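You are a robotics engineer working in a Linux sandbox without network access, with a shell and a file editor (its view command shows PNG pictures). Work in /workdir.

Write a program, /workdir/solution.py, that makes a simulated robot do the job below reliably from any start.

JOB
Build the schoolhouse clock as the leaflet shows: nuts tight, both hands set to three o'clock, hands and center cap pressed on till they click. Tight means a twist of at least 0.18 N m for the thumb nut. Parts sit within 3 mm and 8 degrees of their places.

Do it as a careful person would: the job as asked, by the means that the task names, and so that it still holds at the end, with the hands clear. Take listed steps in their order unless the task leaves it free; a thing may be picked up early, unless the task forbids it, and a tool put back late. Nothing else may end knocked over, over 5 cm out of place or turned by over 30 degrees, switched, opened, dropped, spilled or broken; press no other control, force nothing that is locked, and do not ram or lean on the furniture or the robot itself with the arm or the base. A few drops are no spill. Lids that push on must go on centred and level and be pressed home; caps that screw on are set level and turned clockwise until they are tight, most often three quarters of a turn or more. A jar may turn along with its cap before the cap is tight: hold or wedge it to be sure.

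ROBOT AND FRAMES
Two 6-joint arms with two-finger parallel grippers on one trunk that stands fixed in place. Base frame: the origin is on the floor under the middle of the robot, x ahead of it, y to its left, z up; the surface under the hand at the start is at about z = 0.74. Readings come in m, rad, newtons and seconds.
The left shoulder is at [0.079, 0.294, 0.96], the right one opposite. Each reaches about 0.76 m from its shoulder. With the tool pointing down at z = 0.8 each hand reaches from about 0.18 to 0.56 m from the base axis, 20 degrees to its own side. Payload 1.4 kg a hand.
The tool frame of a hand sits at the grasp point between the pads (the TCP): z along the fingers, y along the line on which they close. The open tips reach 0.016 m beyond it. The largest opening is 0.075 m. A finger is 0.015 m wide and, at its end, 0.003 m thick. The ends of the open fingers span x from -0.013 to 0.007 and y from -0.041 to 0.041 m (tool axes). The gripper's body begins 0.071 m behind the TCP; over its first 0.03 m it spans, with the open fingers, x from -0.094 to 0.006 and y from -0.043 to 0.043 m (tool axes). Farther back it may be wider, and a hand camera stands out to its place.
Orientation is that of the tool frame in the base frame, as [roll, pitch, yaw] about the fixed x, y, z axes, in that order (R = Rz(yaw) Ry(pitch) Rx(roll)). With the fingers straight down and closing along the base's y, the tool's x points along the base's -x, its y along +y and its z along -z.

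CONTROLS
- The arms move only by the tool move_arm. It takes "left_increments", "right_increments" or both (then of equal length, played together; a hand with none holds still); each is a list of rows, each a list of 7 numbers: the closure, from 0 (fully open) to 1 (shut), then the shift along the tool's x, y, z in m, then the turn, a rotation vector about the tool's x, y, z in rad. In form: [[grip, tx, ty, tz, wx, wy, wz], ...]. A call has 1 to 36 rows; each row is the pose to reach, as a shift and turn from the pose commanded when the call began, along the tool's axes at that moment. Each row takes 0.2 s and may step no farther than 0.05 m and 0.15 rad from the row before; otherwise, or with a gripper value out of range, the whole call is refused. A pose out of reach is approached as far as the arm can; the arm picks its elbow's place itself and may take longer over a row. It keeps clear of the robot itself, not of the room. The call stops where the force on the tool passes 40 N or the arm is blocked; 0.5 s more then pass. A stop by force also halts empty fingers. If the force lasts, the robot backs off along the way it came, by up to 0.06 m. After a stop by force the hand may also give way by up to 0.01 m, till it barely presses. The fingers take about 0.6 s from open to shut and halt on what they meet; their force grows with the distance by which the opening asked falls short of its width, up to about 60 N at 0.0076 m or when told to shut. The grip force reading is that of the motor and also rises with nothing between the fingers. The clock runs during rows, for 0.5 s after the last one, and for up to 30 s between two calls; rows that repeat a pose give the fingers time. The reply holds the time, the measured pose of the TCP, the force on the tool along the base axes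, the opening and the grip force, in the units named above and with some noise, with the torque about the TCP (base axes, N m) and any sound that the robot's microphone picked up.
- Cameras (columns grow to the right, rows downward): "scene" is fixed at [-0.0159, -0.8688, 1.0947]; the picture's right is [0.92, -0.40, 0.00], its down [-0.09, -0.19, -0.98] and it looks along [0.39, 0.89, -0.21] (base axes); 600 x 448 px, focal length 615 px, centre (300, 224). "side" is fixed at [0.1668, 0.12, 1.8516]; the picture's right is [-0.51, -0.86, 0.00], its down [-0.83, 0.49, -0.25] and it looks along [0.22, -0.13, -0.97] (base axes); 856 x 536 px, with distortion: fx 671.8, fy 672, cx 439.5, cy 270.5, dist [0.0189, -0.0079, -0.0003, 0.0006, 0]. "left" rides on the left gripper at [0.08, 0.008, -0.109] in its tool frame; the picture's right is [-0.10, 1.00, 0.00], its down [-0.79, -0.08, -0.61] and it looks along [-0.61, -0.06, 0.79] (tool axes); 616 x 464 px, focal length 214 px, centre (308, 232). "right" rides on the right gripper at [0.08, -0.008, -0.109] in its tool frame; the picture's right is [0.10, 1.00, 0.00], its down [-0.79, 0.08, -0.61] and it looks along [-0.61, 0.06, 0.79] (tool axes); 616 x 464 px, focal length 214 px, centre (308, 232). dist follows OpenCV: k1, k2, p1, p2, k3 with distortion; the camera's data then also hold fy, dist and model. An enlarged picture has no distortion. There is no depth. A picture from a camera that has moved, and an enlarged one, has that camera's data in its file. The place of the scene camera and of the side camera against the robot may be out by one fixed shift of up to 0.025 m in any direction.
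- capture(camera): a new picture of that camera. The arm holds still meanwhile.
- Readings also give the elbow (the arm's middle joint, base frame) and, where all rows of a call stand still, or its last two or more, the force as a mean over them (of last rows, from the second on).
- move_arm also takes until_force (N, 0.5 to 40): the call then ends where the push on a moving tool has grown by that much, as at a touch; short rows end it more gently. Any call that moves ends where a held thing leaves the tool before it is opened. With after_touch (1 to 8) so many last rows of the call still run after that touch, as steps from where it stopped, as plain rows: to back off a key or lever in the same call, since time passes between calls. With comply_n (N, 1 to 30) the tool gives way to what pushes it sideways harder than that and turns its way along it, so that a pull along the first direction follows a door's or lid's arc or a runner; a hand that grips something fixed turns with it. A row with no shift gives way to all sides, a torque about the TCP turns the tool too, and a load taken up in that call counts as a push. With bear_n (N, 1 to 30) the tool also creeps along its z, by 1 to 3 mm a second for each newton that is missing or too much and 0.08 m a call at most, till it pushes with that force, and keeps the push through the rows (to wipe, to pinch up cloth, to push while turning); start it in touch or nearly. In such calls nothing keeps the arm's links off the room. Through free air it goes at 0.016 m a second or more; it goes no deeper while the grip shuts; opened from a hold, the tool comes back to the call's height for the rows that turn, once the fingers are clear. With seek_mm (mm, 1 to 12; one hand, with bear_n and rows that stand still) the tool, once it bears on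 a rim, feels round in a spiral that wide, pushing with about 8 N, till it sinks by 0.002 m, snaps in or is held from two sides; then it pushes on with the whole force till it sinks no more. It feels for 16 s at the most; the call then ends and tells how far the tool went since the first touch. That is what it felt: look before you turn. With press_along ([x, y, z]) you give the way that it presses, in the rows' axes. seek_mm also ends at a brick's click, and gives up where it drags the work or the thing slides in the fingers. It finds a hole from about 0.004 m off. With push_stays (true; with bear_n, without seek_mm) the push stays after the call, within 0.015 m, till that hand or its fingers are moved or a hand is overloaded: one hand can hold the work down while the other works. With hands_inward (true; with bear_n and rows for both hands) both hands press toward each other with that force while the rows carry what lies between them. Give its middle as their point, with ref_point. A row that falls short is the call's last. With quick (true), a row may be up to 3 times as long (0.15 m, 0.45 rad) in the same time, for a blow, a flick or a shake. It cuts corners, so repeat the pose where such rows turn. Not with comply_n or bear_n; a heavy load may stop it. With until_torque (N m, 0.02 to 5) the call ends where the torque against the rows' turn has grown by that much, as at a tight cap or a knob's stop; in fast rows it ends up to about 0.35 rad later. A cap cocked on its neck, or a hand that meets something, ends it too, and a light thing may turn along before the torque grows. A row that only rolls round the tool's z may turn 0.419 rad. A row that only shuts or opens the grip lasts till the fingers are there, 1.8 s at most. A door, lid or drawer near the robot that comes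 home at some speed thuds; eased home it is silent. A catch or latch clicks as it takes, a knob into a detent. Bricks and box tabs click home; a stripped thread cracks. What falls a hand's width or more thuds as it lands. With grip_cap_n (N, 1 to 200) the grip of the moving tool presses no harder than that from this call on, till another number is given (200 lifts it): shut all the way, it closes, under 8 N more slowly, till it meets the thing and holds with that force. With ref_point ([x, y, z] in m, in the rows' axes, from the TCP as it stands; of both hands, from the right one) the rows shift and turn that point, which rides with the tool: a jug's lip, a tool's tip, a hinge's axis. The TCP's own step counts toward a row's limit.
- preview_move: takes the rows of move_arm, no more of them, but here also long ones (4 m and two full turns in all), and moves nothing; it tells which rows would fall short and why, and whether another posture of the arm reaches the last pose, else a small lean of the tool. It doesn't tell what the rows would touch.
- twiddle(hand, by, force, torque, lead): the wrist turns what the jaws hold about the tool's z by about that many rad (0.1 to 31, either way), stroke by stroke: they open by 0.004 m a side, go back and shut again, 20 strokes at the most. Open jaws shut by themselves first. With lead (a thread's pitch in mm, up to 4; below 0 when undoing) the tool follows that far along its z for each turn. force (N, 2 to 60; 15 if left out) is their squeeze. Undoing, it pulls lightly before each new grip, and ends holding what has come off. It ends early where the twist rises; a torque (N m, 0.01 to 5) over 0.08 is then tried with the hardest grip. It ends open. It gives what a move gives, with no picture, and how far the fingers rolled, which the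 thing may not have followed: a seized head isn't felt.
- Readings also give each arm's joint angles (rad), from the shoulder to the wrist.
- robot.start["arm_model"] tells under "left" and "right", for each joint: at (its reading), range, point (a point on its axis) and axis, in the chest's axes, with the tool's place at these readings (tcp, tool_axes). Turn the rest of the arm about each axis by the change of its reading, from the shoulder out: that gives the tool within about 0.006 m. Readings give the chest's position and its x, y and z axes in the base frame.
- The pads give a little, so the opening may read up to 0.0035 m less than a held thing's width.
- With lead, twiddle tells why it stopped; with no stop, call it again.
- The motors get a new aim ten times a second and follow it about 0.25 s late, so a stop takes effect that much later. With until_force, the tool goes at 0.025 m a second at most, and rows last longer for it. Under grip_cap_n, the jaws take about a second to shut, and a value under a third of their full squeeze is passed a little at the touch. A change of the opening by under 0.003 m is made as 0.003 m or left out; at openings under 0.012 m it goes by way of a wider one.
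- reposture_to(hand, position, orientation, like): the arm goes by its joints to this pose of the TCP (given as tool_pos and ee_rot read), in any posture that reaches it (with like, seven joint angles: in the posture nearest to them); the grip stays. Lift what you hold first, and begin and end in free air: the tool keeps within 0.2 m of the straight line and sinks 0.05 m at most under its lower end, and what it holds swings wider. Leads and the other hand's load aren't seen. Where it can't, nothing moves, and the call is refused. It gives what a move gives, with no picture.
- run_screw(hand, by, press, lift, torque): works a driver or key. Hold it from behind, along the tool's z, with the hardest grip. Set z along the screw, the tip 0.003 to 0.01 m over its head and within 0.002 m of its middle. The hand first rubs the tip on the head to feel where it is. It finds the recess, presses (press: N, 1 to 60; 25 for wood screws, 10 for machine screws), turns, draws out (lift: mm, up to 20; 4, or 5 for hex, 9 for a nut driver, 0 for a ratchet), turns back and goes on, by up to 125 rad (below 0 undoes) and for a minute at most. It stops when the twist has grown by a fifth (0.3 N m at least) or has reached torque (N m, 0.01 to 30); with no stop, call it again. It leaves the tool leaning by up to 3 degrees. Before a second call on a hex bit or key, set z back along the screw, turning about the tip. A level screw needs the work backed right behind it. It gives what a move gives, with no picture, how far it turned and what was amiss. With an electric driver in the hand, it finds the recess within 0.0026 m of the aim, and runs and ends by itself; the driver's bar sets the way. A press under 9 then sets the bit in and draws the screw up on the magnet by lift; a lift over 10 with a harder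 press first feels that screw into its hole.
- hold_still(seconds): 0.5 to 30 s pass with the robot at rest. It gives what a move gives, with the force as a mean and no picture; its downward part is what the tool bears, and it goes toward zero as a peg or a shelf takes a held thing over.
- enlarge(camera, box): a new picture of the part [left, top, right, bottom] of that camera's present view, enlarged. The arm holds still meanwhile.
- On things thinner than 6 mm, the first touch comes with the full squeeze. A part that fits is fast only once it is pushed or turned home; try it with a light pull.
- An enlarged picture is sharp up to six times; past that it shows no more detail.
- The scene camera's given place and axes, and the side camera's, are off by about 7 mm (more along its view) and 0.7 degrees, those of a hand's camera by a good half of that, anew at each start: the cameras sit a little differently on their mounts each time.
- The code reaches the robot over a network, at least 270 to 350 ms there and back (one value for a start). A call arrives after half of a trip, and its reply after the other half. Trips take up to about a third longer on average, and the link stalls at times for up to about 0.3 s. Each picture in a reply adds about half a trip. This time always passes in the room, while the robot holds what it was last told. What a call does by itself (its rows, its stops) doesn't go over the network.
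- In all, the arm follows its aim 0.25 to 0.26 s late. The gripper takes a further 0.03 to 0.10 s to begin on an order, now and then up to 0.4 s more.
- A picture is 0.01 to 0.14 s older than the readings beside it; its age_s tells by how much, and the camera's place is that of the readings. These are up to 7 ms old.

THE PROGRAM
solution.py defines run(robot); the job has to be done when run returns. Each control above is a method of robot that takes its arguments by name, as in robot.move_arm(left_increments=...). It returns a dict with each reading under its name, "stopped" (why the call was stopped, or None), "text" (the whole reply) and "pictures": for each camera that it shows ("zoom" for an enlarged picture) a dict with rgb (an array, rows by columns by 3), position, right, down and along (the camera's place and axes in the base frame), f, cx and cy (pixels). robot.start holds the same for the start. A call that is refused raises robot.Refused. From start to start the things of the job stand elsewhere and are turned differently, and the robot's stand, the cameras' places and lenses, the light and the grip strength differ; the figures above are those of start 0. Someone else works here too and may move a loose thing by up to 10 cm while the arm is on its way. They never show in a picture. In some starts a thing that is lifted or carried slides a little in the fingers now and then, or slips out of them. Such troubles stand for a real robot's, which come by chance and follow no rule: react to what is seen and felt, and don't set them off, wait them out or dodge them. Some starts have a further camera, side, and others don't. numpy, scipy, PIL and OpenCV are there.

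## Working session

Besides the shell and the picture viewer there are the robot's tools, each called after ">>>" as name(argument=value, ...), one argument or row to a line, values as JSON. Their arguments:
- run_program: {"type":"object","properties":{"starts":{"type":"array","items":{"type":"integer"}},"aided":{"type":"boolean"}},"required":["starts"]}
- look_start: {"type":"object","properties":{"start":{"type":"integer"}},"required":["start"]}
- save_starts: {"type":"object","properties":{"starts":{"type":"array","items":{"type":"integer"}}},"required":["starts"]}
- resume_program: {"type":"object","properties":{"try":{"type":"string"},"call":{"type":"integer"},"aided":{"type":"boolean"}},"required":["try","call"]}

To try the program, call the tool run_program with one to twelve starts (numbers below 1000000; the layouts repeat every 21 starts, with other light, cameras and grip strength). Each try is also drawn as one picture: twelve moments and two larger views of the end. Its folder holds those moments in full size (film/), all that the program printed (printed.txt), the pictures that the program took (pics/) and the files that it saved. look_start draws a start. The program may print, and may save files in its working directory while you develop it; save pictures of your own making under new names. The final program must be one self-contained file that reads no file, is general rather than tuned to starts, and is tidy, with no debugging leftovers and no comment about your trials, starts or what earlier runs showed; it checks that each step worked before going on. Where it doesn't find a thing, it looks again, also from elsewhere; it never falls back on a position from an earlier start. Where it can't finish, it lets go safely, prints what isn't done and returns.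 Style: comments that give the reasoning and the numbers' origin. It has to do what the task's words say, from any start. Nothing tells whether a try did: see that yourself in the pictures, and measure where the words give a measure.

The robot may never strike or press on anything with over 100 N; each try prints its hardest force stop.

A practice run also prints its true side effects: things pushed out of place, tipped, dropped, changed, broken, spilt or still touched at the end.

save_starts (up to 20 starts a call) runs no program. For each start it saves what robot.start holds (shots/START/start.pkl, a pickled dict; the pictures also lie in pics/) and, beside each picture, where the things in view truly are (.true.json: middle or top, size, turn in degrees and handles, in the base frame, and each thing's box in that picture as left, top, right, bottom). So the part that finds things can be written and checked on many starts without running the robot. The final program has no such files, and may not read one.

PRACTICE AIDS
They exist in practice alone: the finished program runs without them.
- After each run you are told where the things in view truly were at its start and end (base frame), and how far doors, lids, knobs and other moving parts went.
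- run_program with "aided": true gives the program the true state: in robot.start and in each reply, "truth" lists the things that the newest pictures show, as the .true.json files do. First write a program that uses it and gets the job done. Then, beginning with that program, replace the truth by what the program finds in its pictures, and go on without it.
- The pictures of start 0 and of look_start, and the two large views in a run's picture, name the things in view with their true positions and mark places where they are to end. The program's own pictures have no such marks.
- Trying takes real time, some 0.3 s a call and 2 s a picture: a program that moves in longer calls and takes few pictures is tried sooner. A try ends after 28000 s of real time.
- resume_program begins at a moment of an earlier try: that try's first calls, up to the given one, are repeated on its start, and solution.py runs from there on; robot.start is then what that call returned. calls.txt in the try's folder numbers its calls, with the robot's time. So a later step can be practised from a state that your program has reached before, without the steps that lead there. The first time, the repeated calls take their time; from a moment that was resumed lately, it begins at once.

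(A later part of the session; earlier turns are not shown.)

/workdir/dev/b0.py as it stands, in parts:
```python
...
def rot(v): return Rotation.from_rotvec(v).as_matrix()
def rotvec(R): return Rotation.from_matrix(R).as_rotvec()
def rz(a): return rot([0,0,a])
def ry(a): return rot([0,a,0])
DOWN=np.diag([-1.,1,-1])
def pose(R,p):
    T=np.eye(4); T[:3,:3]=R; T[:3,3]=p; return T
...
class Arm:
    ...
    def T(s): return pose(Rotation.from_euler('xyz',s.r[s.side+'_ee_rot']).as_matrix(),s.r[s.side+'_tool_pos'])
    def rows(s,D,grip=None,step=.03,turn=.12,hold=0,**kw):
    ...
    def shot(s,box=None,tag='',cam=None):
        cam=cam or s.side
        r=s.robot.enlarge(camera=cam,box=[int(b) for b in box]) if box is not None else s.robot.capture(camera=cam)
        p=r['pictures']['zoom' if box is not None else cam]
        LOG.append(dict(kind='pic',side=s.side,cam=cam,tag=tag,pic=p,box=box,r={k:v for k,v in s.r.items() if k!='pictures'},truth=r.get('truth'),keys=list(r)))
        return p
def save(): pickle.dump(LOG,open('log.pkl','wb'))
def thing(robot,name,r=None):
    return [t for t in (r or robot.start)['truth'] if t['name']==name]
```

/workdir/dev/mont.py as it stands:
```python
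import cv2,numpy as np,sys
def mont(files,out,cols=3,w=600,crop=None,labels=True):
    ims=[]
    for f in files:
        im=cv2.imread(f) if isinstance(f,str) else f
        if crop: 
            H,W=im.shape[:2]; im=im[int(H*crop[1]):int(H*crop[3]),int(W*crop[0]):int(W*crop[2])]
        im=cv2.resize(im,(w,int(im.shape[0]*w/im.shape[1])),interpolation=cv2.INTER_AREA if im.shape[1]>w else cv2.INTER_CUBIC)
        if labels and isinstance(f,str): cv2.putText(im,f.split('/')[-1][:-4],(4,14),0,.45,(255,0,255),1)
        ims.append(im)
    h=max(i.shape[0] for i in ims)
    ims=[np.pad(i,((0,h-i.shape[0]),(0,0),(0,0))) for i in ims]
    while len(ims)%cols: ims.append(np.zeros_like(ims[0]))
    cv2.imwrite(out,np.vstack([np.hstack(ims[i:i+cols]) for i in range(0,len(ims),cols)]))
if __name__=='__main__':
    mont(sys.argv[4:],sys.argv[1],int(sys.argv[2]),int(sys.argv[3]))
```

View /workdir/tmp/a.png

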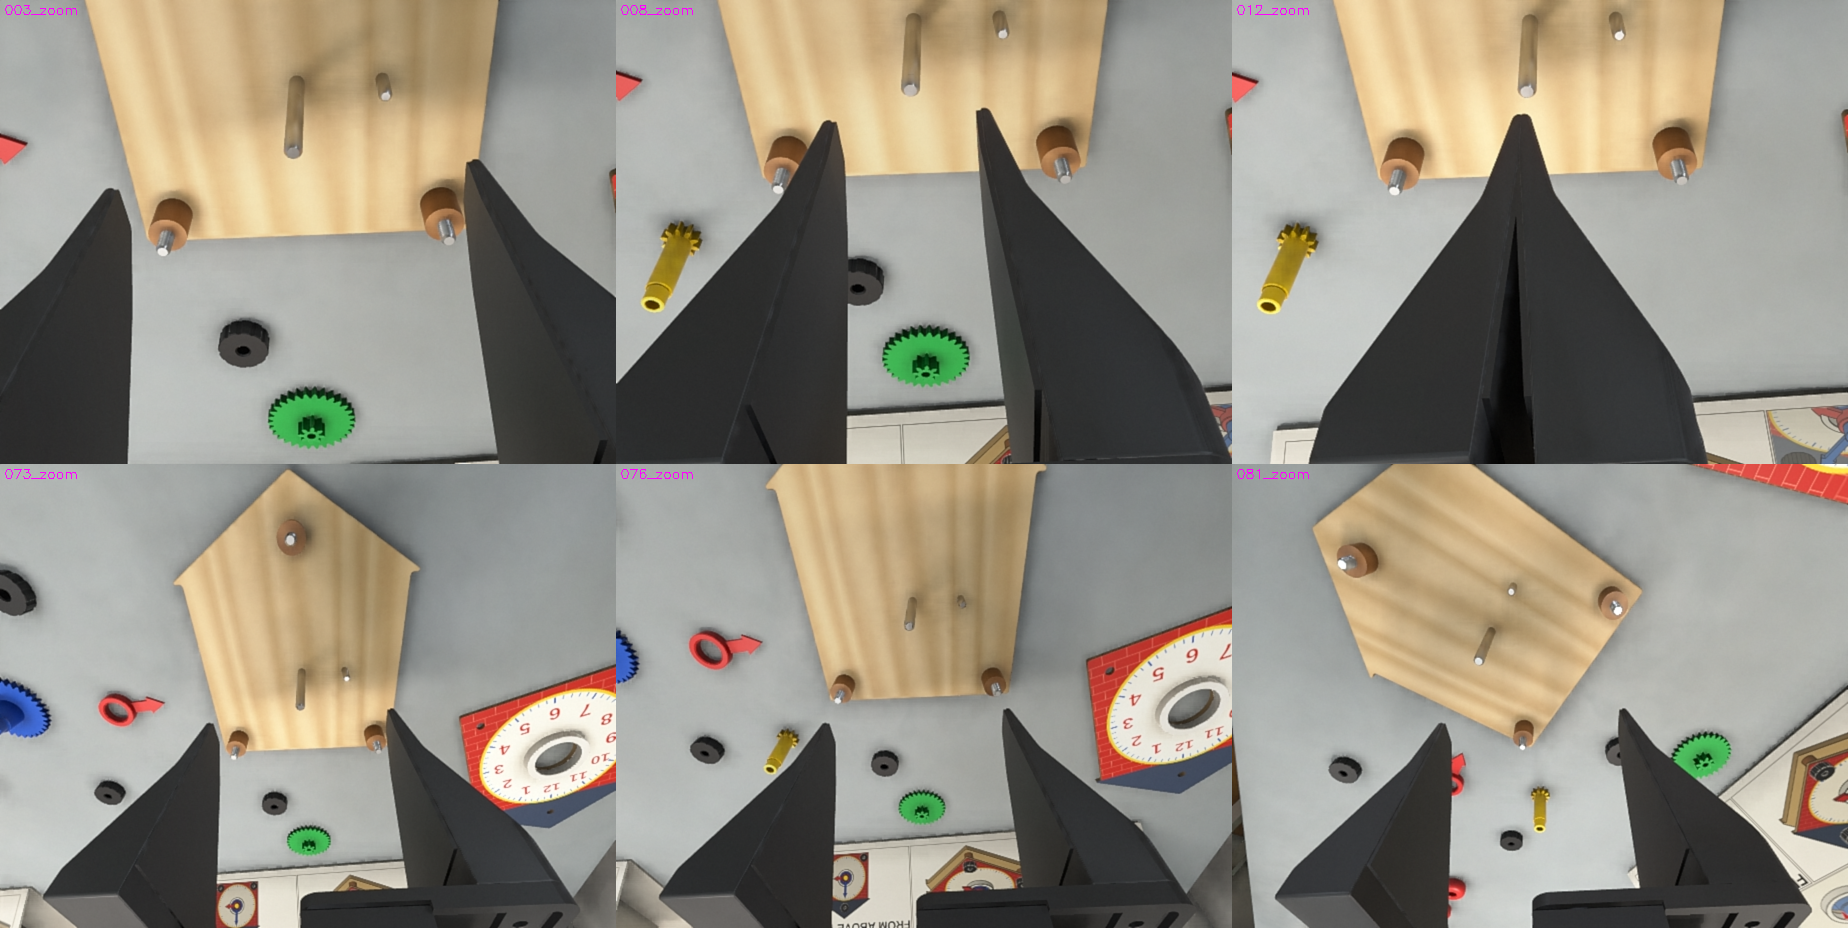

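```bash
cd /workdir; cat >> dev/b0.py <<'E'
L1,L2=.264,np.hypot(.245,.06); A2=np.arctan2(.06,.245)
def rx(a): return rot([a,0,0])
def fk(side,q):
    # q: yaw, shoulder, elbow, pitch, side tilt, roll (base-frame senses)
    s=1 if side=='left' else -1
    R1=rz(q[0]); a=q[1]; b=a+q[2]-np.pi/2; c=b+q[3]-np.pi/2
    p=np.array([.02,0,0])+ry(a)@[0,0,L1]+ry(b)@[.245,0,.06]+ry(c)@[0,0,-.074]
    R=R1@ry(c)@rx(q[4])@rz(q[5])@DOWN
    return pose(R,np.array([.06,.3*s,.96])+R1@p+R@[.044,0,.1663])
def ik(side,T):
    s=1 if side=='left' else -1
    R=T[:3,:3]; W=T[:3,3]-R@[.044,0,.1663]-[.06,.3*s,.96]
    q0=np.arctan2(W[1],W[0]); c,q4,q5=Rotation.from_matrix(rz(-q0)@R@DOWN).as_euler('YXZ')
    x=np.hypot(W[0],W[1])-.02+.074*np.sin(c); z=W[2]+.074*np.cos(c); d=np.hypot(x,z)
    if d>L1+L2: return None
    a=np.pi/2-np.arctan2(z,x)-np.arccos((L1*L1+d*d-L2*L2)/(2*L1*d))
    b=A2-np.arctan2(z-L1*np.cos(a),x-L1*np.sin(a))
    return np.array([q0,a,b-a+np.pi/2,c-b+np.pi/2,q4,q5])
def qread(side,r):
    q=r[side+'_joint angles']; s=1 if side=='left' else -1
    return np.array([-s*q[0],q[1],q[3],q[4],s*(q[5]-np.pi/2),s*q[6]])
def Tread(side,r): return pose(Rotation.from_euler('xyz',r[side+'_ee_rot']).as_matrix(),r[side+'_tool_pos'])
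E
python3 - <<'E'
exec(open('dev/b0.py').read())
L=pickle.load(open('runs/005_start9/log.pkl','rb'))
np.set_printoptions(precision=1,suppress=True)
pq=None
for i,e in enumerate([e for e in L if e['kind']=='move']):
    r=e['r']; q=ik('left',Tread('left',r)); qc=ik('left',e['cmd']); qr=qread('left',r)
    if pq is not None and (i<40 or i>52): print(i,'dq',np.round((q-pq)*1e3).astype(int),'dc',np.round((qc-pc)*1e3).astype(int),'c-q',np.round((qc-q)*1e3).astype(int),np.round((q-qr)*1e3).astype(int) if i>58 else '')
    pq=q;pc=qc
E
```

```text
1 dq [-1  1 -1 -2  2  8] dc [0 0 0 0 0 0] c-q [-2  7  2 -4  4 -2] 
2 dq [-1  2 -2  2  2  1] dc [0 0 0 0 0 0] c-q [-1  5  4 -6  2 -3] 
3 dq [ 1 -1  1 -4 -1 -1] dc [0 0 0 0 0 0] c-q [-2  6  3 -2  3 -2] 
4 dq [ 0  3 -3  6  0  0] dc [0 0 0 0 0 0] c-q [-1  4  6 -7  3 -2] 
5 dq [-1  0  0 -5  2 -1] dc [0 0 0 0 0 0] c-q [ 0  3  5 -2  1 -2] 
6 dq [ 1  0  1 -1  0  1] dc [ 1  3 -5  2  0 -1] c-q [ 0  6  0  0  1 -4] 
7 dq [0 0 0 0 0 0] dc [ 1  3 -5  2  0 -1] c-q [ 1 10 -5  1  1 -5] 
8 dq [ 2  0  0 -1  0  0] dc [ 1  3 -5  2  0 -1] c-q [  0  13 -10   4   0  -6] 
9 dq [ 1  3 -3  0  0 -1] dc [ 1  3 -5  2  0 -1] c-q [  1  13 -12   6   0  -6] 
10 dq [ 1  5 -8  2  0 -1] dc [ 1  3 -5  2  0 -1] c-q [ 1 11 -9  5  0 -7] 
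11 dq [ 0  2 -5  1 -1  0] dc [ 1  3 -5  2  0 -1] c-q [  2  12 -10   6   2  -8] 
12 dq [0 0 0 0 0 0] dc [-1 -3  5 -2  0  1] c-q [ 1  8 -4  5  2 -6] 
13 dq [-1 -1  1 -2  1  1] dc [-1 -3  5 -2  0  1] c-q [ 1  6  0  4  1 -6] 
14 dq [-1  2  4  0 -1 -1] dc [-1 -3  5 -2  0  1] c-q [ 0  1  0  3  2 -4] 
15 dq [ 0 -1  2 -1  0  0] dc [-1 -3  5 -2  0  1] c-q [-1 -2  3  3  2 -3] 
16 dq [0 1 3 2 1 0] dc [-1 -3  5 -2  0  1] c-q [-2 -6  5 -1  0 -2] 
17 dq [-1 -3  6 -2  0  1] dc [-1 -3  5 -2  0  1] c-q [-2 -7  3  0  0 -2] 
18 dq [ 0 -1  8 -2 -1  0] dc [-1 -3  5 -2  0  1] c-q [-3 -9  0  0  1  0] 
19 dq [-1  0  5 -2  0  1] dc [-1 -3  5 -2  0  1] c-q [ -4 -12   0   0   1   0] 
20 dq [ 1  1 -2  2 -1 -1] dc [ 1  3 -5  2  0 -1] c-q [ -4 -10  -3   0   2   1] 
21 dq [-1  0  1  0  0  1] dc [ 1  3 -5  2  0 -1] c-q [-2 -6 -8  2  2 -2] 
22 dq [ 1  0  0  1  0 -1] dc [ 2 -2  3 -1  0 -2] c-q [ 0 -8 -5  0  2 -3] 
23 dq [ 2  0  0 -2  1  0] dc [ 2 -2  3 -1  0 -2] c-q [ 1 -9 -3  2  1 -6] 
24 dq [ 1  0 -1  0  0 -3] dc [ 2 -2  3 -1  0 -2] c-q [  2 -11   0   0   1  -5] 
25 dq [ 1  1  0  1 -1 -1] dc [ 2 -2  3 -1  0 -2] c-q [  2 -13   3  -2   2  -6] 
26 dq [ 3 -1  1 -1  1 -3] dc [ 2 -2  3 -1  0 -2] c-q [  2 -14   4  -2   1  -6] 
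27 dq [ 1  0  0  0  0 -1] dc [ 2 -2  3 -1  0 -2] c-q [  3 -15   7  -2   1  -7] 
28 dq [ 0 -3  7 -2 -1  0] dc [-2  2 -3  1  0  2] c-q [  0 -10  -2   0   2  -4] 
29 dq [-1  1 -1  2 -1 -1] dc [-2  2 -3  1  0  2] c-q [ -1 -10  -4  -1   3  -1] 
30 dq [-3  1 -1  1  3  3] dc [-2  2 -3  1  0  2] c-q [-1 -9 -6 -1  0 -1] 
31 dq [-1  0  0 -1 -2 -1] dc [-2  2 -3  1  0  2] c-q [-2 -7 -8  0  2  3] 
32 dq [ 0 -1  0  0  0  2] dc [-2  2 -3  1  0  2] c-q [ -4  -5 -11   1   1   3] 
33 dq [ -1   0 -10   1   0   1] dc [-2  2 -3  1  0  2] c-q [-6 -3 -3  1  1  5] 
34 dq [-5  0  0  0  0  5] dc [-2  2 -3  1  0  2] c-q [-3 -1 -6  2  1  3] 
35 dq [ 0  0 -1  0  0  0] dc [-2  2 -3  1  0  2] c-q [-5  0 -8  3  1  5] 
36 dq [ 0 -1  1 -2  1  0] dc [ 2 -2  3 -1  0 -2] c-q [-3  0 -7  4  0  2] 
37 dq [0 0 0 0 0 0] dc [ 2 -2  3 -1  0 -2] c-q [-1 -2 -5  3  0  0] 
38 dq [ 1  1 -2  2 -1 -1] dc [ 0 -1 -2  4  0  0] c-q [-1 -4 -5  4  1  1] 
39 dq [ 1  0  0  0  0 -1] dc [ 0 -1 -2  4  0  0] c-q [-2 -5 -8  8  1  1] 
53 dq [0 0 0 0 0 0] dc [ 0 -1 -2  4  0  0] c-q [-3 -2  2 -2  2  1] 
54 dq [0 0 0 0 0 0] dc [0 0 0 0 0 0] c-q [-3 -2  2 -2  2  1] 
55 dq [  49  144 -254  100    2  -45] dc [  56  170 -271  101    0  -56] c-q [  4  24 -16   0   0  -9] 
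56 dq [ 61 -91 184 -74   0 928] dc [  63 -129  207  -79    0  937] c-q [  5 -14   8  -5   0   0] 
57 dq [ -150   122  -200    72    -2 -1831] dc [ -162   127  -205    78     0 -1838] c-q [-7 -9  4  1  2 -8] 
58 dq [ -62 -123  205  -73    2 -940] dc [ -61 -130  210  -79    0 -939] c-q [ -6 -16   8  -5   0  -6] 
59 dq [ 263    9 -326  319   -2 1718] dc [ 271   14 -344  330    0 1729] c-q [  2 -11  -9   6   2   5] [ 0  1 -1  1  2  0]
60 dq [-148  444 -495   22   -1  153] dc [-159  461 -480   18    0  159] c-q [-9  7  6  2  3 11] [-1  0  0  0  1  1]
61 dq [  17 -484  876 -726  174  -46] dc [  29 -506  873 -730  174  -61] c-q [  3 -15   3  -2   3  -5] [ 0 -1  0  0  0 -2]
62 dq [-195 -469  521 -185  177  135] dc [-200 -464  526 -195  180  142] c-q [ -2  -9   8 -12   6   2] [ 1  0 -1  2 -2  0]
63 dq [-115  484 -697  690 -339  209] dc [-118  500 -707  703 -354  208] c-q [-4  6 -3  1 -8  1] [-1  0 -2  1  1  1]
64 dq [ 276  -20  180 -143   -1 -273] dc [ 281  -44  191 -147    0 -281] c-q [  0 -18   9  -3  -7  -7] [-1  0 -1  1 -2  1]
```

```bash
cd /workdir; cat > dev/u.py <<'E'
import json,cv2,numpy as np
def loadpic(f):
    p=json.load(open(f[:-4]+'.json')); p={k:(np.array(v) if isinstance(v,list) else v) for k,v in p.items()}
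    p['rgb']=cv2.imread(f)[:,:,::-1].copy(); return p
def hit(p,u,v,z):
    d=p['along']+p['right']*(u-p['cx'])/p['f']+p['down']*(v-p['cy'])/p['f']
    return p['position']+d*(z-p['position'][2])/d[2]
E
python3 - <<'E'
exec(open('dev/b0.py').read()); exec(open('dev/u.py').read())
np.set_printoptions(precision=1,suppress=True)
p=loadpic('runs/004_start5/pics/012_zoom.png')
o=hit(p,467,308,.749); R=rz(np.radians(135))
for n,u,v,z in [('peak',314,155,.749),('eaveR',499,126,.749),('inR',493,136,.749),('botR',680,312,.749),('botL',455,509,.749),('eaveL',257,320,.749),('inL',268,317,.749),('pintop',461,256,.801),('pin2',516,265,.749),('pin2top',515.5,249.5,.764),('s1',346.5,167,.779),('s2',638,285,.779),('s3',454,443,.779),('p1',351,185,.766)]:
    print(n,R@(hit(p,u,v,z)-o)*1e3)
print(R@(np.array([.496,-.114,.749])-o)*1e3)
E
P=runs/004_start5/pics; python3 dev/mont.py tmp/a.png 2 856 $P/01{7,8}_zoom.png $P/02{1,2}_zoom.png; ls $P | grep zoom.png | tr '\n' ' '
```

```text
peak [  0.  115.9   0. ]
eaveR [79.3 65.1  0. ]
inR [73.2 62.8  0. ]
botR [ 74.1 -71.9   0. ]
botL [-72.3 -73.2   0. ]
eaveL [-78.6  64.4   0. ]
inL [-73.7  62.    0. ]
pintop [ 1.3  1.8 52. ]
pin2 [33.   1.1  0. ]
pin2top [33.8  1.6 15. ]
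s1 [-1.  84.8 30. ]
s2 [ 58.8 -57.5  30. ]
s3 [-57.6 -58.3  30. ]
p1 [-2.2 82.  17. ]
[-5.5 19.7  0. ]
001_zoom.png 002_zoom.png 003_zoom.png 004_zoom.png 005_zoom.png 006_zoom.png 007_zoom.png 008_zoom.png 009_zoom.png 010_zoom.png 011_zoom.png 012_zoom.png 014_zoom.png 015_zoom.png 016_zoom.png 017_zoom.png 018_zoom.png 019_zoom.png 020_zoom.png 021_zoom.png 022_zoom.png 023_zoom.png 
```

```bash
cd /workdir; cat > dev/v0.py <<'E'
# hue, hue tolerance, sat lo, sat hi, val lo, val hi
LOOKS={'yellow':(48,11,.5,1.1,50,300),'green':(135,30,.35,1.1,20,300),'blue':(225,18,.45,1.1,30,300),'red':(358,14,.42,1.1,45,300),
 'wood':(36,14,.2,.66,60,300),'post':(23,9,.42,.85,40,215),'dark':(0,999,-1,.45,-10,88),'steel':(0,999,-1,.3,40,300),'white':(0,999,-1,.2,150,300),
 'roof':(222,30,.12,.55,40,150),'any':None}
def ramp(x,w): return np.clip(.5+x/w,0,1)
def likeness(name,rgb):
    hsv=cv2.cvtColor(np.ascontiguousarray(rgb,np.float32),cv2.COLOR_RGB2HSV)
    if '+' in name: return np.max([likeness(n,rgb) for n in name.split('+')],0)
    h0,dh,s0,s1,v0,v1=LOOKS[name]
    h,s,v=hsv[...,0],hsv[...,1],hsv[...,2]
    return ramp(dh-np.abs((h-h0+180)%360-180),6)*ramp(s-s0,.12)*ramp(s1-s,.12)*ramp(v-v0,20)*ramp(v1-v,30)
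def ring(r,z,c=(0,0),n=48):
    a=np.arange(n)*2*np.pi/n; r=r*(1+(np.pi/n)**2/3)
    return np.c_[c[0]+r*np.cos(a),c[1]+r*np.sin(a),np.full(n,z)]
def cyl(d,z0,z1,ch=0,c=(0,0),ch0=0):
    r=d/2
    return np.vstack([ring(r-ch0,z0,c),ring(r,z0+ch0,c),ring(r,z1-ch,c),ring(r-ch,z1,c)])*1e-3
def disc(d,z,c=(0,0)): return ring(d/2,z,c)*1e-3
def prism(xy,z0,z1):
    xy=np.array(xy,float); return np.vstack([np.c_[xy,np.full(len(xy),z)] for z in (z0,z1)])*1e-3
def teeth(n,d_root,d_tip,w_root,w_mid,w_tip,z0,z1,phase=0):
    r0,r1=d_root/2,d_tip/2; rm=(r0+r1)/2
    t=prism([(r0-.5,-w_root/2),(rm,-w_mid/2),(r1,-w_tip/2),(r1,w_tip/2),(rm,w_mid/2),(r0-.5,w_root/2)],z0,z1)
    return [t@rz(phase+2*np.pi*k/n).T for k in range(n)]
def apply(T,P): return P@T[:3,:3].T+T[:3,3]
class View:
    def __init__(s,p):
        s.rgb=p['rgb'].astype(np.float32); s.f=p['f']; s.c=np.array([p['cx'],p['cy']])-.5
        U,_,V=np.linalg.svd(np.c_[p['right'],p['down'],p['along']]); s.T=pose(U@V,p['position']); s.h,s.w=s.rgb.shape[:2]
    def px(s,P): return s.f*P[...,:2]/np.maximum(P[...,2:],1e-3)+s.c
    def ray(s,uv): return np.concatenate([(np.asarray(uv)-s.c)/s.f,np.ones(np.shape(uv)[:-1]+(1,))],-1)
def hull(uv): return cv2.convexHull(uv.astype(np.float32),returnPoints=False)[:,0]
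def paint(img,uv,val): cv2.fillConvexPoly(img,np.round(np.clip(uv,-2e4,2e4)*16).astype(np.int32),val,8,4)
def outline(view,model,T,hidden=None,gap=5.):
    lab=np.zeros((view.h,view.w),np.uint8); out=[]
    for k,(V,m) in enumerate(model):
        uv=view.px(apply(T,V)); h=hull(uv); paint(lab,uv[h],k+1)
        a,b=h,np.roll(h,-1); d=uv[b]-uv[a]; L=np.linalg.norm(d,axis=1)+1e-9; S=np.r_[0,np.cumsum(L)]
        if S[-1]>2e4: continue
        s=np.arange(gap/2,S[-1],gap); e=np.searchsorted(S,s)-1; t=(s-S[e])/L[e]
        n=np.c_[d[e,1],-d[e,0]]/L[e,None]
        out.append(np.c_[np.full(len(s),k),a[e],b[e],t,n])
    o=np.vstack(out); k=o[:,0].astype(int); n=o[:,4:6]
    uv=view.px(apply(T,points(model,o)))
    ok=((uv>4)&(uv<[view.w-5,view.h-5])).all(1); o,k,n,uv=o[ok],k[ok],n[ok],uv[ok]
    at=lambda img,d: img[np.round(uv[:,1]+d*n[:,1]).astype(int),np.round(uv[:,0]+d*n[:,0]).astype(int)]
    mats=np.array(['']+[m for _,m in model]); i,u=at(lab,-1.5),at(lab,2.5)
    ok=(i==k+1)&(u<k+1)&(mats[u]!=mats[k+1])&(mats[k+1]!='skip')
    if hidden is not None: ok&=at(hidden,0)==0
    return o[ok]
def points(model,o):
    base=np.r_[0,np.cumsum([len(V) for V,_ in model])]; A=np.vstack([V for V,_ in model]); b=base[o[:,0].astype(int)]
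    return A[b+o[:,1].astype(int)]*(1-o[:,3:4])+A[b+o[:,2].astype(int)]*o[:,3:4]
def find_edges(view,uv,n,mats,reach):
    s=np.arange(-reach-5,reach+6.); tan=np.c_[-n[:,1],n[:,0]]
    prof=0
    for w in (-1,0,1):
        q=((uv+w*tan)[:,None]+s[None,:,None]*n[:,None]).astype(np.float32)
        prof=prof+cv2.remap(view.rgb,q[...,0],q[...,1],cv2.INTER_LINEAR,borderMode=cv2.BORDER_REPLICATE)/3
    g=np.gradient(prof,axis=1); mag=np.linalg.norm(g,axis=2)
    like=np.zeros(mag.shape); score=np.zeros(mag.shape)
    for m in set(mats):
        i=mats==m
        if m=='any': score[i]=.5; continue
        l=likeness(m,prof[i]); score[i]=(np.roll(l,2,1)+np.roll(l,3,1))/2-(np.roll(l,-2,1)+np.roll(l,-3,1))/2
    peak=(mag>=np.roll(mag,1,1))&(mag>np.roll(mag,-1,1))&(np.abs(s)<=reach)
    score=np.maximum(score,0)*mag/(mag+12)*peak
    k=np.argmax(score*np.exp(-.7*(s/reach)**2),1); r=np.arange(len(k)); best=score[r,k]; k=np.clip(k,2,len(s)-3)
    w=np.stack([np.maximum((g[r,k+j]*g[r,k]).sum(1)-.25*mag[r,k]**2,0) for j in range(-2,3)],1)
    return s[k]+(w@np.arange(-2,3))/(w.sum(1)+1e-9),best>.08
def twist(T): return np.r_[T[:3,3],rotvec(T[:3,:3])]
def untwist(x): return pose(rot(x[3:]),x[:3])
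def fit(views,model,T,sigma,reaches=(16,8,4,3),hidden=None,T0=None,full=False):
    T0=T if T0 is None else T0; W=np.diag(1/np.asarray(sigma,float)**2); mats=np.array([m for _,m in model])
    for reach in reaches:
        data=[]; total=0
        for vi,v in enumerate(views):
            o=outline(v,model,T,None if hidden is None else hidden[vi]); total+=len(o)
            if not len(o): continue
            P=points(model,o); uv=v.px(apply(T,P)); n=o[:,4:6]
            d,ok=find_edges(v,uv,n,mats[o[:,0].astype(int)],reach)
            data.append((v,P[ok],n[ok],(uv+d[:,None]*n)[ok],o[ok]))
        if sum(len(d[1]) for d in data)<8: return T,0.,None
        for it in range(6):
            r=[];J=[]
            for v,P,n,e,_ in data:
                C=apply(T,P); r.append(((v.px(C)-e)*n).sum(1))
                g=np.c_[n,-(n*C[:,:2]).sum(1)/C[:,2]]*v.f/C[:,2:]@T[:3,:3]
                J.append(np.c_[g,np.cross(P,g)])
            r=np.concatenate(r); J=np.vstack(J)
            sc=max(.35,reach/3*.6**it)
            w=1/(1+(r/sc/1.5)**2)**2/1.**2
            H=(J.T*w)@J+W
            T=T@untwist(-np.linalg.solve(H,J.T@(w*r)+W@twist(inv(T0)@T)))
    q=(np.abs(r)<1.).sum()/total
    return T,q,(dict(H=H,data=data,r=r,total=total) if full else H)
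def draw(view,model,T,hidden=None,k=2):
    im=cv2.resize(view.rgb.astype(np.uint8)[:,:,::-1],None,fx=k,fy=k,interpolation=cv2.INTER_CUBIC)
    o=outline(view,model,T,hidden,gap=4)
    for u in view.px(apply(T,points(model,o))): cv2.circle(im,tuple(np.round(((u+.5)*k-.5)*16).astype(int).tolist()),14,(255,0,255),-1,cv2.LINE_AA,4)
    return im
E
cat > dev/m0.py <<'E'
from scipy.optimize import least_squares
def back_model(p):
    m=[(prism([(-p['w'],p['y0']),(p['w'],p['y0']),(p['w'],p['ye']),(-p['w'],p['ye'])],0,p['t']),'wood'),
       (prism([(-p['we'],p['ye']),(p['we'],p['ye']),(0,p['yp'])],0,p['t']),'wood')]
    for c in [(0,p['py1']),(p['px'],p['py']),(-p['px'],p['py'])]:
        m+=[(cyl(p['pd'],p['t'],p['ph'],0,c),'post'),(cyl(6,p['ph'],p['sh'],.9,c),'steel')]
    m+=[(cyl(p['d2'],p['t'],p['h2'],.8,(p['x2'],p['y2'])),'steel'),(cyl(p['d1'],p['t'],p['h1'],.9),'steel')]
    return m
PB=dict(w=73,y0=-72,ye=63,we=80,yp=115,t=9,py1=83,px=58,py=-58,pd=18,ph=26,sh=39,x2=33,y2=0,d2=5,h2=24,d1=6,h1=61)
def bundle(obs,make,p,free,rounds=3,reach=(8,4,3),fixpose=None,prior=None):
    """obs: list of dict(views, T, hidden, sigma)"""
    p=dict(p)
    for rd in range(rounds):
        model=make(p); A=np.zeros((len(free),)*2); b=np.zeros(len(free)); allr=[]
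        dm=[make({**p,k:p[k]+.01}) for k in free]
        for ob in obs:
            T,q,info=fit(ob['views'],model,ob['T'],ob['sigma'],reach if rd==0 else reach[-2:],ob.get('hidden'),T0=ob.get('T0',ob['T']),full=True)
            ob.setdefault('T0',ob['T']); ob['T']=T; ob['q']=q
            if info is None: continue
            r=[];J=[];K=[]
            for v,P,n,e,o in info['data']:
                if not len(P): continue
                C=apply(T,P); r.append(((v.px(C)-e)*n).sum(1))
                g=np.c_[n,-(n*C[:,:2]).sum(1)/C[:,2]]*v.f/C[:,2:]@T[:3,:3]
                J.append(np.c_[g,np.cross(P,g)]); K.append(np.stack([((points(m,o)-P)*g).sum(1)/.01 for m in dm],1))
            r=np.concatenate(r);J=np.vstack(J);K=np.vstack(K); sc=max(.5,2.5*.6**rd); w=1/(1+(r/sc)**2)
            W=np.diag(1/np.asarray(ob['sigma'],float)**2)
            H=(J.T*w)@J+W; X=(K.T*w)@J; Hi=np.linalg.inv(H)
            A+=(K.T*w)@K-X@Hi@X.T; b+=K.T@(w*r)-X@Hi@(J.T@(w*r)+W@twist(inv(ob['T0'])@T)); allr.append(r)
        d=-np.linalg.solve(A+np.eye(len(free))*.5,b)
        for k,x in zip(free,d): p[k]+=x
    r=np.concatenate(allr); sd=np.sqrt(np.diag(np.linalg.inv(A+np.eye(len(free))*.01)))*.5
    print('mad',np.median(np.abs(r)).round(3),'q',np.round([o['q'] for o in obs],2)); print(' '.join(f"{k}={p[k]:.2f}({s:.2f})" for k,s in zip(free,sd)))
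    return p
E
cat > dev/all0.py <<'E'
for f in ('b0','u','v0','m0'): exec(open(f'/workdir/dev/{f}.py').read())
import sys; sys.path.insert(0,'/workdir/dev'); from mont import mont
def true_pose(t,off=(0,0)):
    R=rz(np.radians(t['yaw'])); return pose(R,np.r_[t['centre'][:2],.74]-R@np.r_[off,0]*1e-3)
E
python3 - <<'E'
exec(open('dev/all0.py').read())
Tb=true_pose(dict(centre=[.496,-.114],yaw=-135),(0,21))
obs=[]
m=back_model(PB); S=[.02,.02,.007,.02,.02,.02]
for f in ('012','001'):
    v=View(loadpic(f'runs/004_start5/pics/{f}_zoom.png')); t0=time.time()
    T,q,H=fit([v],m,inv(v.T)@Tb,S,(60,40,30,16,8,4)); print(q,time.time()-t0,twist(inv(Tb)@v.T@T))
    obs.append(dict(views=[v],T=T,sigma=S,T0=inv(v.T)@Tb))
L=pickle.load(open('runs/005_start9/log.pkl','rb'))
Tb=true_pose(dict(centre=[.353,.117],yaw=86),(0,21))
for e in L:
    if e['kind']=='pic' and e['tag']=='back':
        v=View(e['pic']); hid=cv2.dilate((likeness('dark',v.rgb)>.5).astype(np.uint8),np.ones((9,9)))
        S=[.05]*3+[.2]*3
        T,q,H=fit([v],m,inv(v.T)@Tb,S,(40,30,16,8,4),[hid]); print(round(q,2),twist(inv(Tb)@v.T@T)*[1e3,1e3,1e3,57,57,57])
        obs.append(dict(views=[v],T=T,sigma=S,hidden=[hid]))
p=bundle(obs,back_model,PB,[k for k in PB if k not in('px',)],6)
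pickle.dump((p,[o['T'] for o in obs]),open('tmp/back.pkl','wb'))
mont([draw(o['views'][0],back_model(p),o['T'],o.get('hidden',[None])[0]) for o in obs[:3]+obs[5:6]],'tmp/a.png',2,900)
E
```

```text
0.5818639798488665 0.05122208595275879 [ 0.0045 -0.0006  0.0054  0.0076  0.0003  0.0107]
0.5931372549019608 0.05054593086242676 [ 0.0087 -0.0023  0.0075 -0.0022 -0.016   0.0057]
0.65 [-4.1405  1.7811  2.6776 -1.2734 -0.2019  1.6026]
0.72 [-4.3253  0.6635  1.973  -0.1254 -0.2467  1.596 ]
0.67 [-4.0893 -3.5546  4.399  -0.1702  1.4493  1.7979]
0.65 [-3.3213  4.8298  3.9896 -0.4754 -1.3865  1.0247]
0.66 [ 1.0992  2.1661  3.85   -0.139  -0.7627  1.2088]
0.69 [-4.3739  0.1085  3.4178  0.1686 -1.9169  1.4292]
0.71 [-8.0037  3.5732  2.204  -0.3487  0.0414  1.3754]
0.72 [-7.4139  0.4089  1.8695 -0.3458  0.7922  1.5857]
0.69 [-8.3016  0.1621  1.1194 -0.1474  1.0048  1.2832]
0.62 [-2.2454  5.1772  0.997  -1.7868  0.5703  1.1922]
0.67 [-3.8865  1.1931  3.1047 -1.3039 -0.365   1.6909]
mad 0.118 q [0.75 0.83 0.82 0.88 0.85 0.87 0.86 0.87 0.88 0.95 0.8  0.81 0.78]
w=72.86(0.03) y0=-72.88(0.07) ye=63.71(0.10) we=79.72(0.13) yp=115.56(0.09) t=8.20(0.08) py1=85.50(0.07) py=-57.99(0.06) pd=16.04(0.03) ph=24.85(0.08) sh=34.54(0.20) x2=32.85(0.10) y2=0.06(0.09) d2=4.81(0.13) h2=23.14(0.28) d1=6.00(0.08) h1=61.15(0.23)
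```

View /workdir/tmp/a.png

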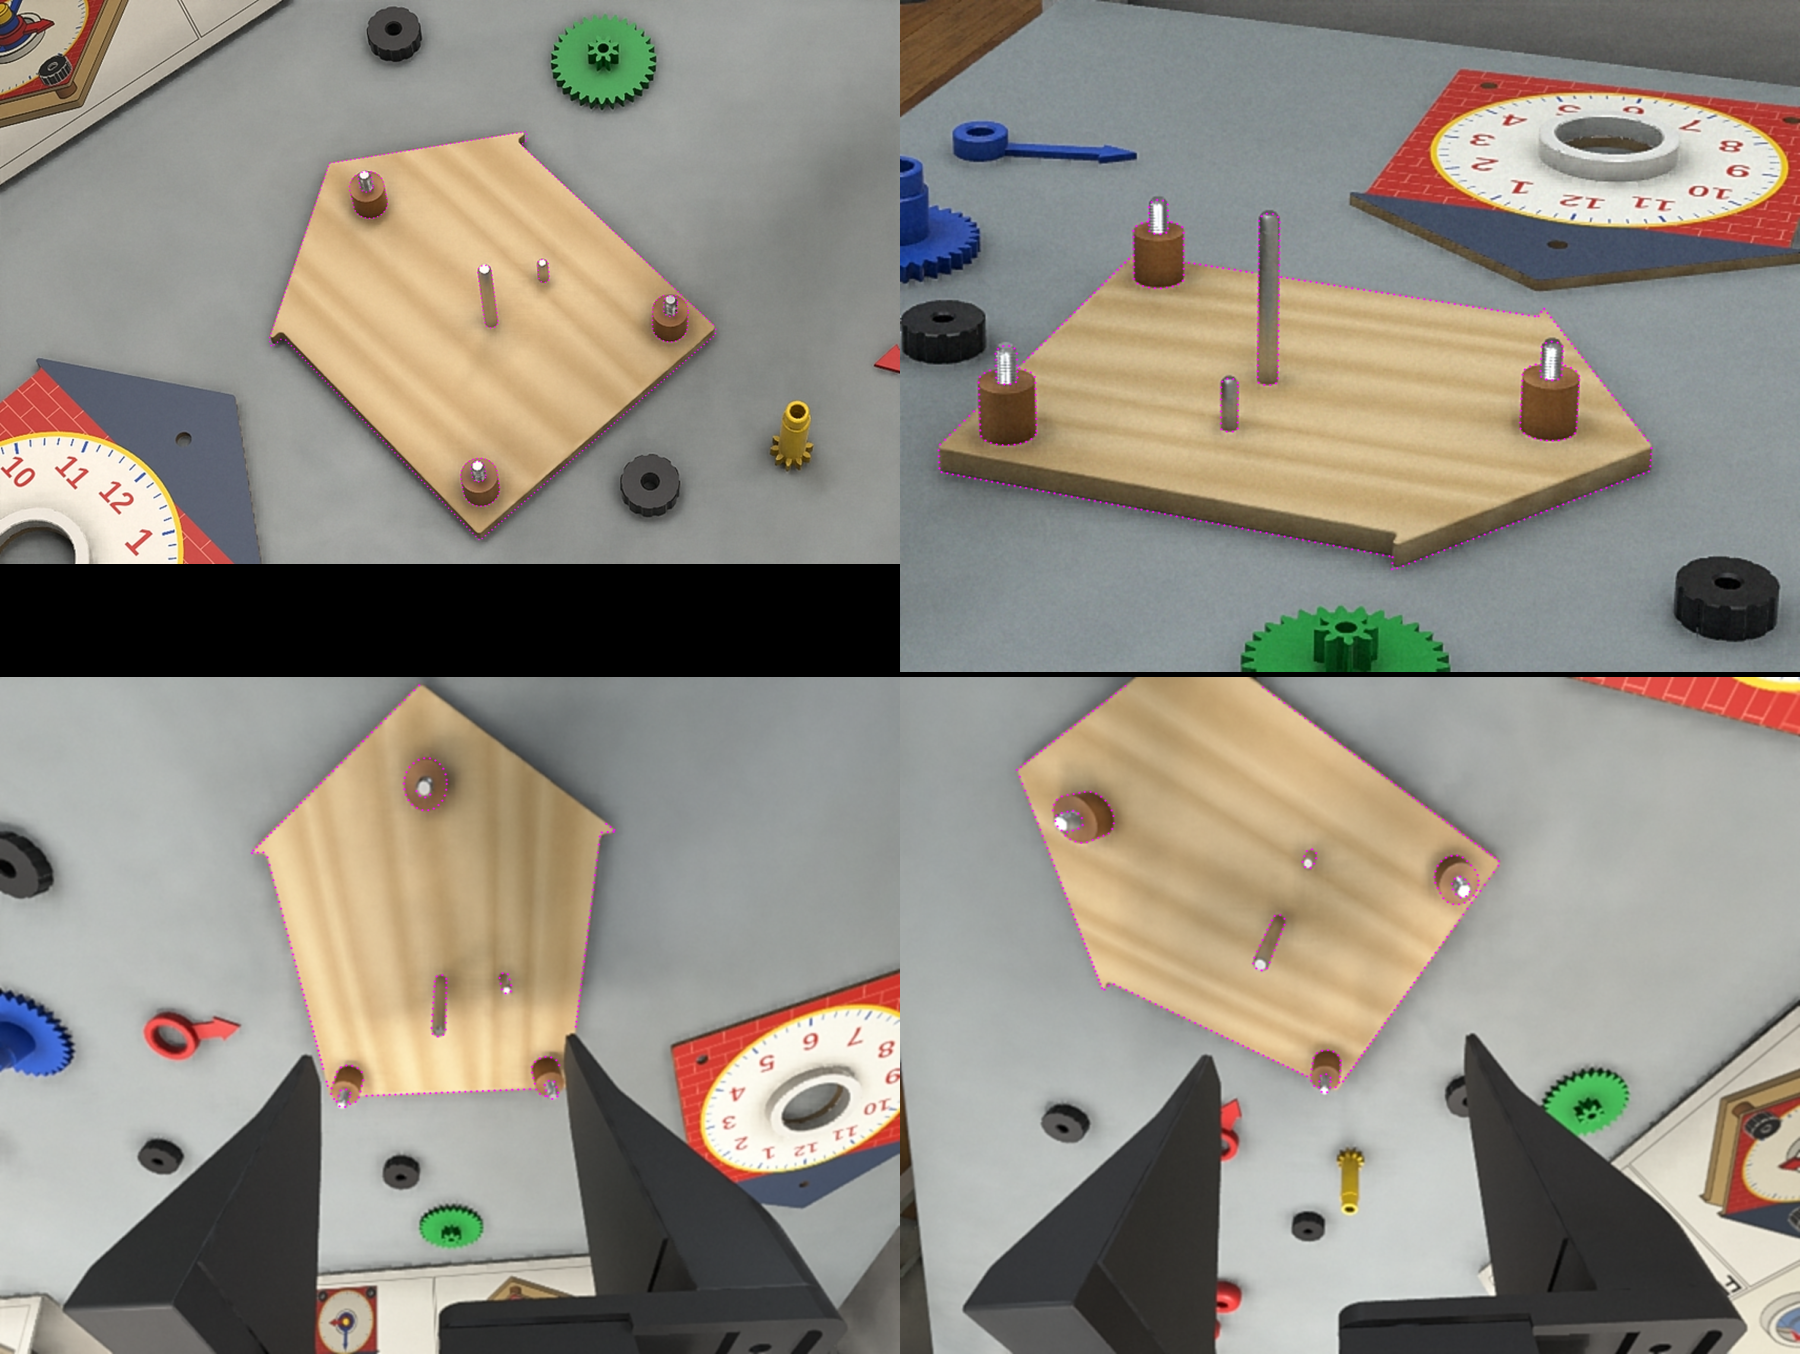

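```bash
cd /workdir; sed -i 's/^PB=dict.*/PB=dict(w=72.9,y0=-72.9,ye=63.7,we=79.7,yp=115.6,t=8.2,py1=85.5,px=58,py=-58,pd=16,ph=24.9,sh=35,x2=32.9,y2=0,d2=4.9,h2=23.2,d1=6,h1=61.1)/' dev/m0.py
cat > solution.py <<'E'
exec(open('/workdir/dev/all0.py').read())
BAND=np.array([5,14,10,6,4,7])*1e-3
def dither(A,T,amps):
    q=ik(A.side,T); rows=[]
    for a in amps:
        D=inv(A.cmd)@fk(A.side,q+a*BAND*[1,1,-1,1,1,1]); rows.append([A.grip,*D[:3,3],*rotvec(D[:3,:3])])
    A.r=A.robot.move_arm(**{A.side+'_increments':[[float(x) for x in r] for r in rows]}); A.cmd=T.copy()
    return np.round((q-ik(A.side,A.T))*1e3).astype(int)
def box(u,k):
    w,h=308/k,232/k; u=np.clip(u,[w,h],[616-w,464-h]); return [u[0]-w,u[1]-h,u[0]+w,u[1]+h]
def run(robot):
    out=open('out.txt','w'); rng=np.random.default_rng(0)
    tb=thing(robot,'clock back')[0]; Tb=true_pose(tb,(0,20.5)); m=back_model(PB); c=Tb[:3,3]
    things=[t for t in robot.start['truth'] if not any(k in t['name'] for k in ('bead','bar','beam','back'))]
    pats=[[1.5,-1.3,1.1,-.9,.7,-.5,.3,-.15,0],[1.5,1.5,-1.2,-1.2,.9,.9,-.6,-.6,.3,.3,0],[2,-2,1.7,-1.7,1.4,-1.4,1.1,-1.1,.8,-.8,.5,-.5,0]]
    n=0
    for side in ('left','right'):
        A=Arm(robot,side); s=1 if side=='left' else -1; home=A.T.copy()
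        k=0
        while k<12:
            yaw=rng.uniform(-1.8,1.8); tilt=rng.choice([0,0,-.3,-.5]); 
            T=pose(rz(yaw)@ry(tilt)@DOWN,[c[0]+rng.uniform(-.12,.12),c[1]+rng.uniform(-.2,.2),rng.uniform(.84,.92)])
            q=ik(side,T)
            if q is None or abs(q[5])>1.9 or abs(q[3])>1.5 or q[2]<.6 or T[0,3]<.28 or T[1,3]*s<-.08 or (tilt and abs(yaw)>.9): continue
            C=T@[.08,0,-.109,1]; al=T[:3,:3]@[-.61,0,.79]; d=c-C[:3]
            if d@al/np.linalg.norm(d)<.8 or (d@(T[:3,:3]@[-.79,0,-.61]))>0.01: continue
            k+=1; n+=1
            A.to(pose(T[:3,:3],T[:3,3]),hold=1)
            e0=np.round((q-ik(side,A.T))*1e3).astype(int)
            print(n%3,e0,dither(A,T,pats[n%3]),A.err()[0],file=out)
            v=View(A.shot(tag=f'full{n}')); hid=cv2.dilate((likeness('dark',v.rgb)>.5).astype(np.uint8),np.ones((5,5)))
            Tc,qq,H=fit([v],m,inv(v.T)@Tb,[.05]*3+[.2]*3,(24,16,8,4),[hid])
            uv=v.px(apply(Tc,np.vstack([V for V,_ in m]))); lo,hi=uv.min(0),uv.max(0)
            A.shot(box((lo+hi)/2,max(1,min(616/(hi-lo)[0],464/(hi-lo)[1])*.95)),f'back{n}')
            for t in things:
                P=apply(Tc@inv(Tb),np.array(t['centre'])); u=v.px(P)
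                if P[2]<.05 or np.linalg.norm(P)>.3 or not(20<u[0]<596 and 20<u[1]<300) or hid[int(u[1]),int(u[0])] and 'nut' not in t['name']: continue
                sz=max(t['size'])*214/P[2]*1.5
                A.shot(box(u,float(np.clip(464/sz,1,6))),f'part{n}'); LOG[-1]['thing']=t
        A.to(pose(DOWN,[.33,.05*s,.86]),hold=1)
        for g in (0,.35,.7,.85):
            A.rows(np.eye(4),grip=g,hold=3); A.shot([205,190,411,345],'fing'); A.shot([102,130,514,440],'fingw')
        A.to(home,grip=0)
    LOG.append(dict(kind='truth',truth=robot.start['truth']))
    save()
E
```

```text
(no output)
```

>>> run_program(
  starts=[0,10],
  aided=true,
)

```text
start 0: the program ran to its end; ended at 216 s after 196 calls; force stops 0; side effects: none; picture: runs/006_start0/film.png
truly, at the start (base frame, m): clock back middle [0.471, 0.122, 0.77], turned -89.0 degrees; minute gear middle [0.479, -0.022, 0.763], turned 158.0 degrees; double gear middle [0.303, 0.034, 0.747], turned 21.0 degrees; hour gear middle [0.619, 0.174, 0.755], turned -10.0 degrees; clock dial middle [0.543, 0.323, 0.746], turned 75.0 degrees; thumb nut middle [0.309, -0.167, 0.745], turned 38.0 degrees; thumb nut middle [0.389, 0.0, 0.745], turned -154.0 degrees; thumb nut middle [0.555, 0.002, 0.745], turned -5.0 degrees; short hour hand middle [0.539, -0.092, 0.744], turned -137.0 degrees; long minute hand middle [0.316, 0.137, 0.744], turned 111.0 degrees; center cap middle [0.363, -0.1, 0.745], turned 81.0 degrees; top bar middle [0.35, -0.5, 0.748], turned -90.0 degrees; red bead middle [0.365, -0.348, 0.748], turned -90.0 degrees; middle beam middle [0.415, -0.5, 0.746], turned -90.0 degrees; green bead middle [0.431, -0.348, 0.748], turned -90.0 degrees; yellow bead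 middle [0.365, -0.282, 0.748], turned -90.0 degrees
truly, at the end (base frame, m): clock back middle [0.471, 0.122, 0.77], turned -89.0 degrees; minute gear middle [0.479, -0.022, 0.763], turned 158.0 degrees; double gear middle [0.303, 0.034, 0.747], turned 21.0 degrees; hour gear middle [0.619, 0.174, 0.755], turned -10.0 degrees; clock dial middle [0.543, 0.323, 0.746], turned 75.0 degrees; thumb nut middle [0.309, -0.167, 0.745], turned 38.0 degrees; thumb nut middle [0.389, 0.0, 0.745], turned -154.0 degrees; thumb nut middle [0.555, 0.002, 0.745], turned -5.0 degrees; short hour hand middle [0.539, -0.092, 0.744], turned -137.0 degrees; long minute hand middle [0.316, 0.137, 0.744], turned 111.0 degrees; center cap middle [0.363, -0.1, 0.745], turned 81.0 degrees; top bar middle [0.35, -0.5, 0.748], turned -90.0 degrees; red bead middle [0.365, -0.348, 0.748], turned -90.0 degrees; middle beam middle [0.415, -0.5, 0.746], turned -90.0 degrees; green bead middle [0.431, -0.348, 0.748], turned -90.0 degrees; yellow bead middle [0.365, -0.282, 0.748], turned -90.0 degrees

start 10: the program ran to its end; ended at 196 s after 162 calls; force stops 0; side effects: none; picture: runs/006_start10/film.png
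truly, at the start (base frame, m): clock back middle [0.401, 0.111, 0.77], turned 98.0 degrees; minute gear middle [0.608, -0.079, 0.763], turned 126.0 degrees; double gear middle [0.546, -0.052, 0.747], turned -68.0 degrees; hour gear middle [0.565, 0.123, 0.755], turned -109.0 degrees; clock dial middle [0.535, 0.329, 0.746], turned 1.0 degrees; thumb nut middle [0.306, -0.028, 0.745], turned 43.0 degrees; thumb nut middle [0.37, -0.036, 0.745], turned -17.0 degrees; thumb nut middle [0.345, -0.098, 0.745], turned -78.0 degrees; short hour hand middle [0.574, -0.191, 0.744], turned -104.0 degrees; long minute hand middle [0.35, 0.309, 0.744], turned -108.0 degrees; center cap middle [0.287, -0.203, 0.745], turned -6.0 degrees; blue bead middle [0.365, -0.216, 0.748], turned -90.0 degrees; yellow bead middle [0.431, -0.216, 0.748], turned -90.0 degrees; yellow bead middle [0.365, -0.282, 0.748], turned -90.0 degrees; red bead middle [0.497, -0.216, 0.748], turned -90.0 degrees; blue bead middle [0.431, -0.282, 0.748], turned -90.0 degrees
truly, at the end (base frame, m): clock back middle [0.401, 0.111, 0.77], turned 98.0 degrees; minute gear middle [0.608, -0.079, 0.763], turned 126.0 degrees; double gear middle [0.546, -0.052, 0.747], turned -68.0 degrees; hour gear middle [0.565, 0.123, 0.755], turned -109.0 degrees; clock dial middle [0.535, 0.329, 0.746], turned 1.0 degrees; thumb nut middle [0.306, -0.028, 0.745], turned 43.0 degrees; thumb nut middle [0.37, -0.036, 0.745], turned -17.0 degrees; thumb nut middle [0.345, -0.098, 0.745], turned -78.0 degrees; short hour hand middle [0.574, -0.191, 0.744], turned -104.0 degrees; long minute hand middle [0.35, 0.309, 0.744], turned -108.0 degrees; center cap middle [0.287, -0.203, 0.745], turned -6.0 degrees; blue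 bead middle [0.365, -0.216, 0.748], turned -90.0 degrees; yellow bead middle [0.431, -0.216, 0.748], turned -90.0 degrees; yellow bead middle [0.365, -0.282, 0.748], turned -90.0 degrees; blue bead middle [0.431, -0.282, 0.748], turned -90.0 degrees; red bead middle [0.497, -0.216, 0.748], turned -90.0 degrees
```

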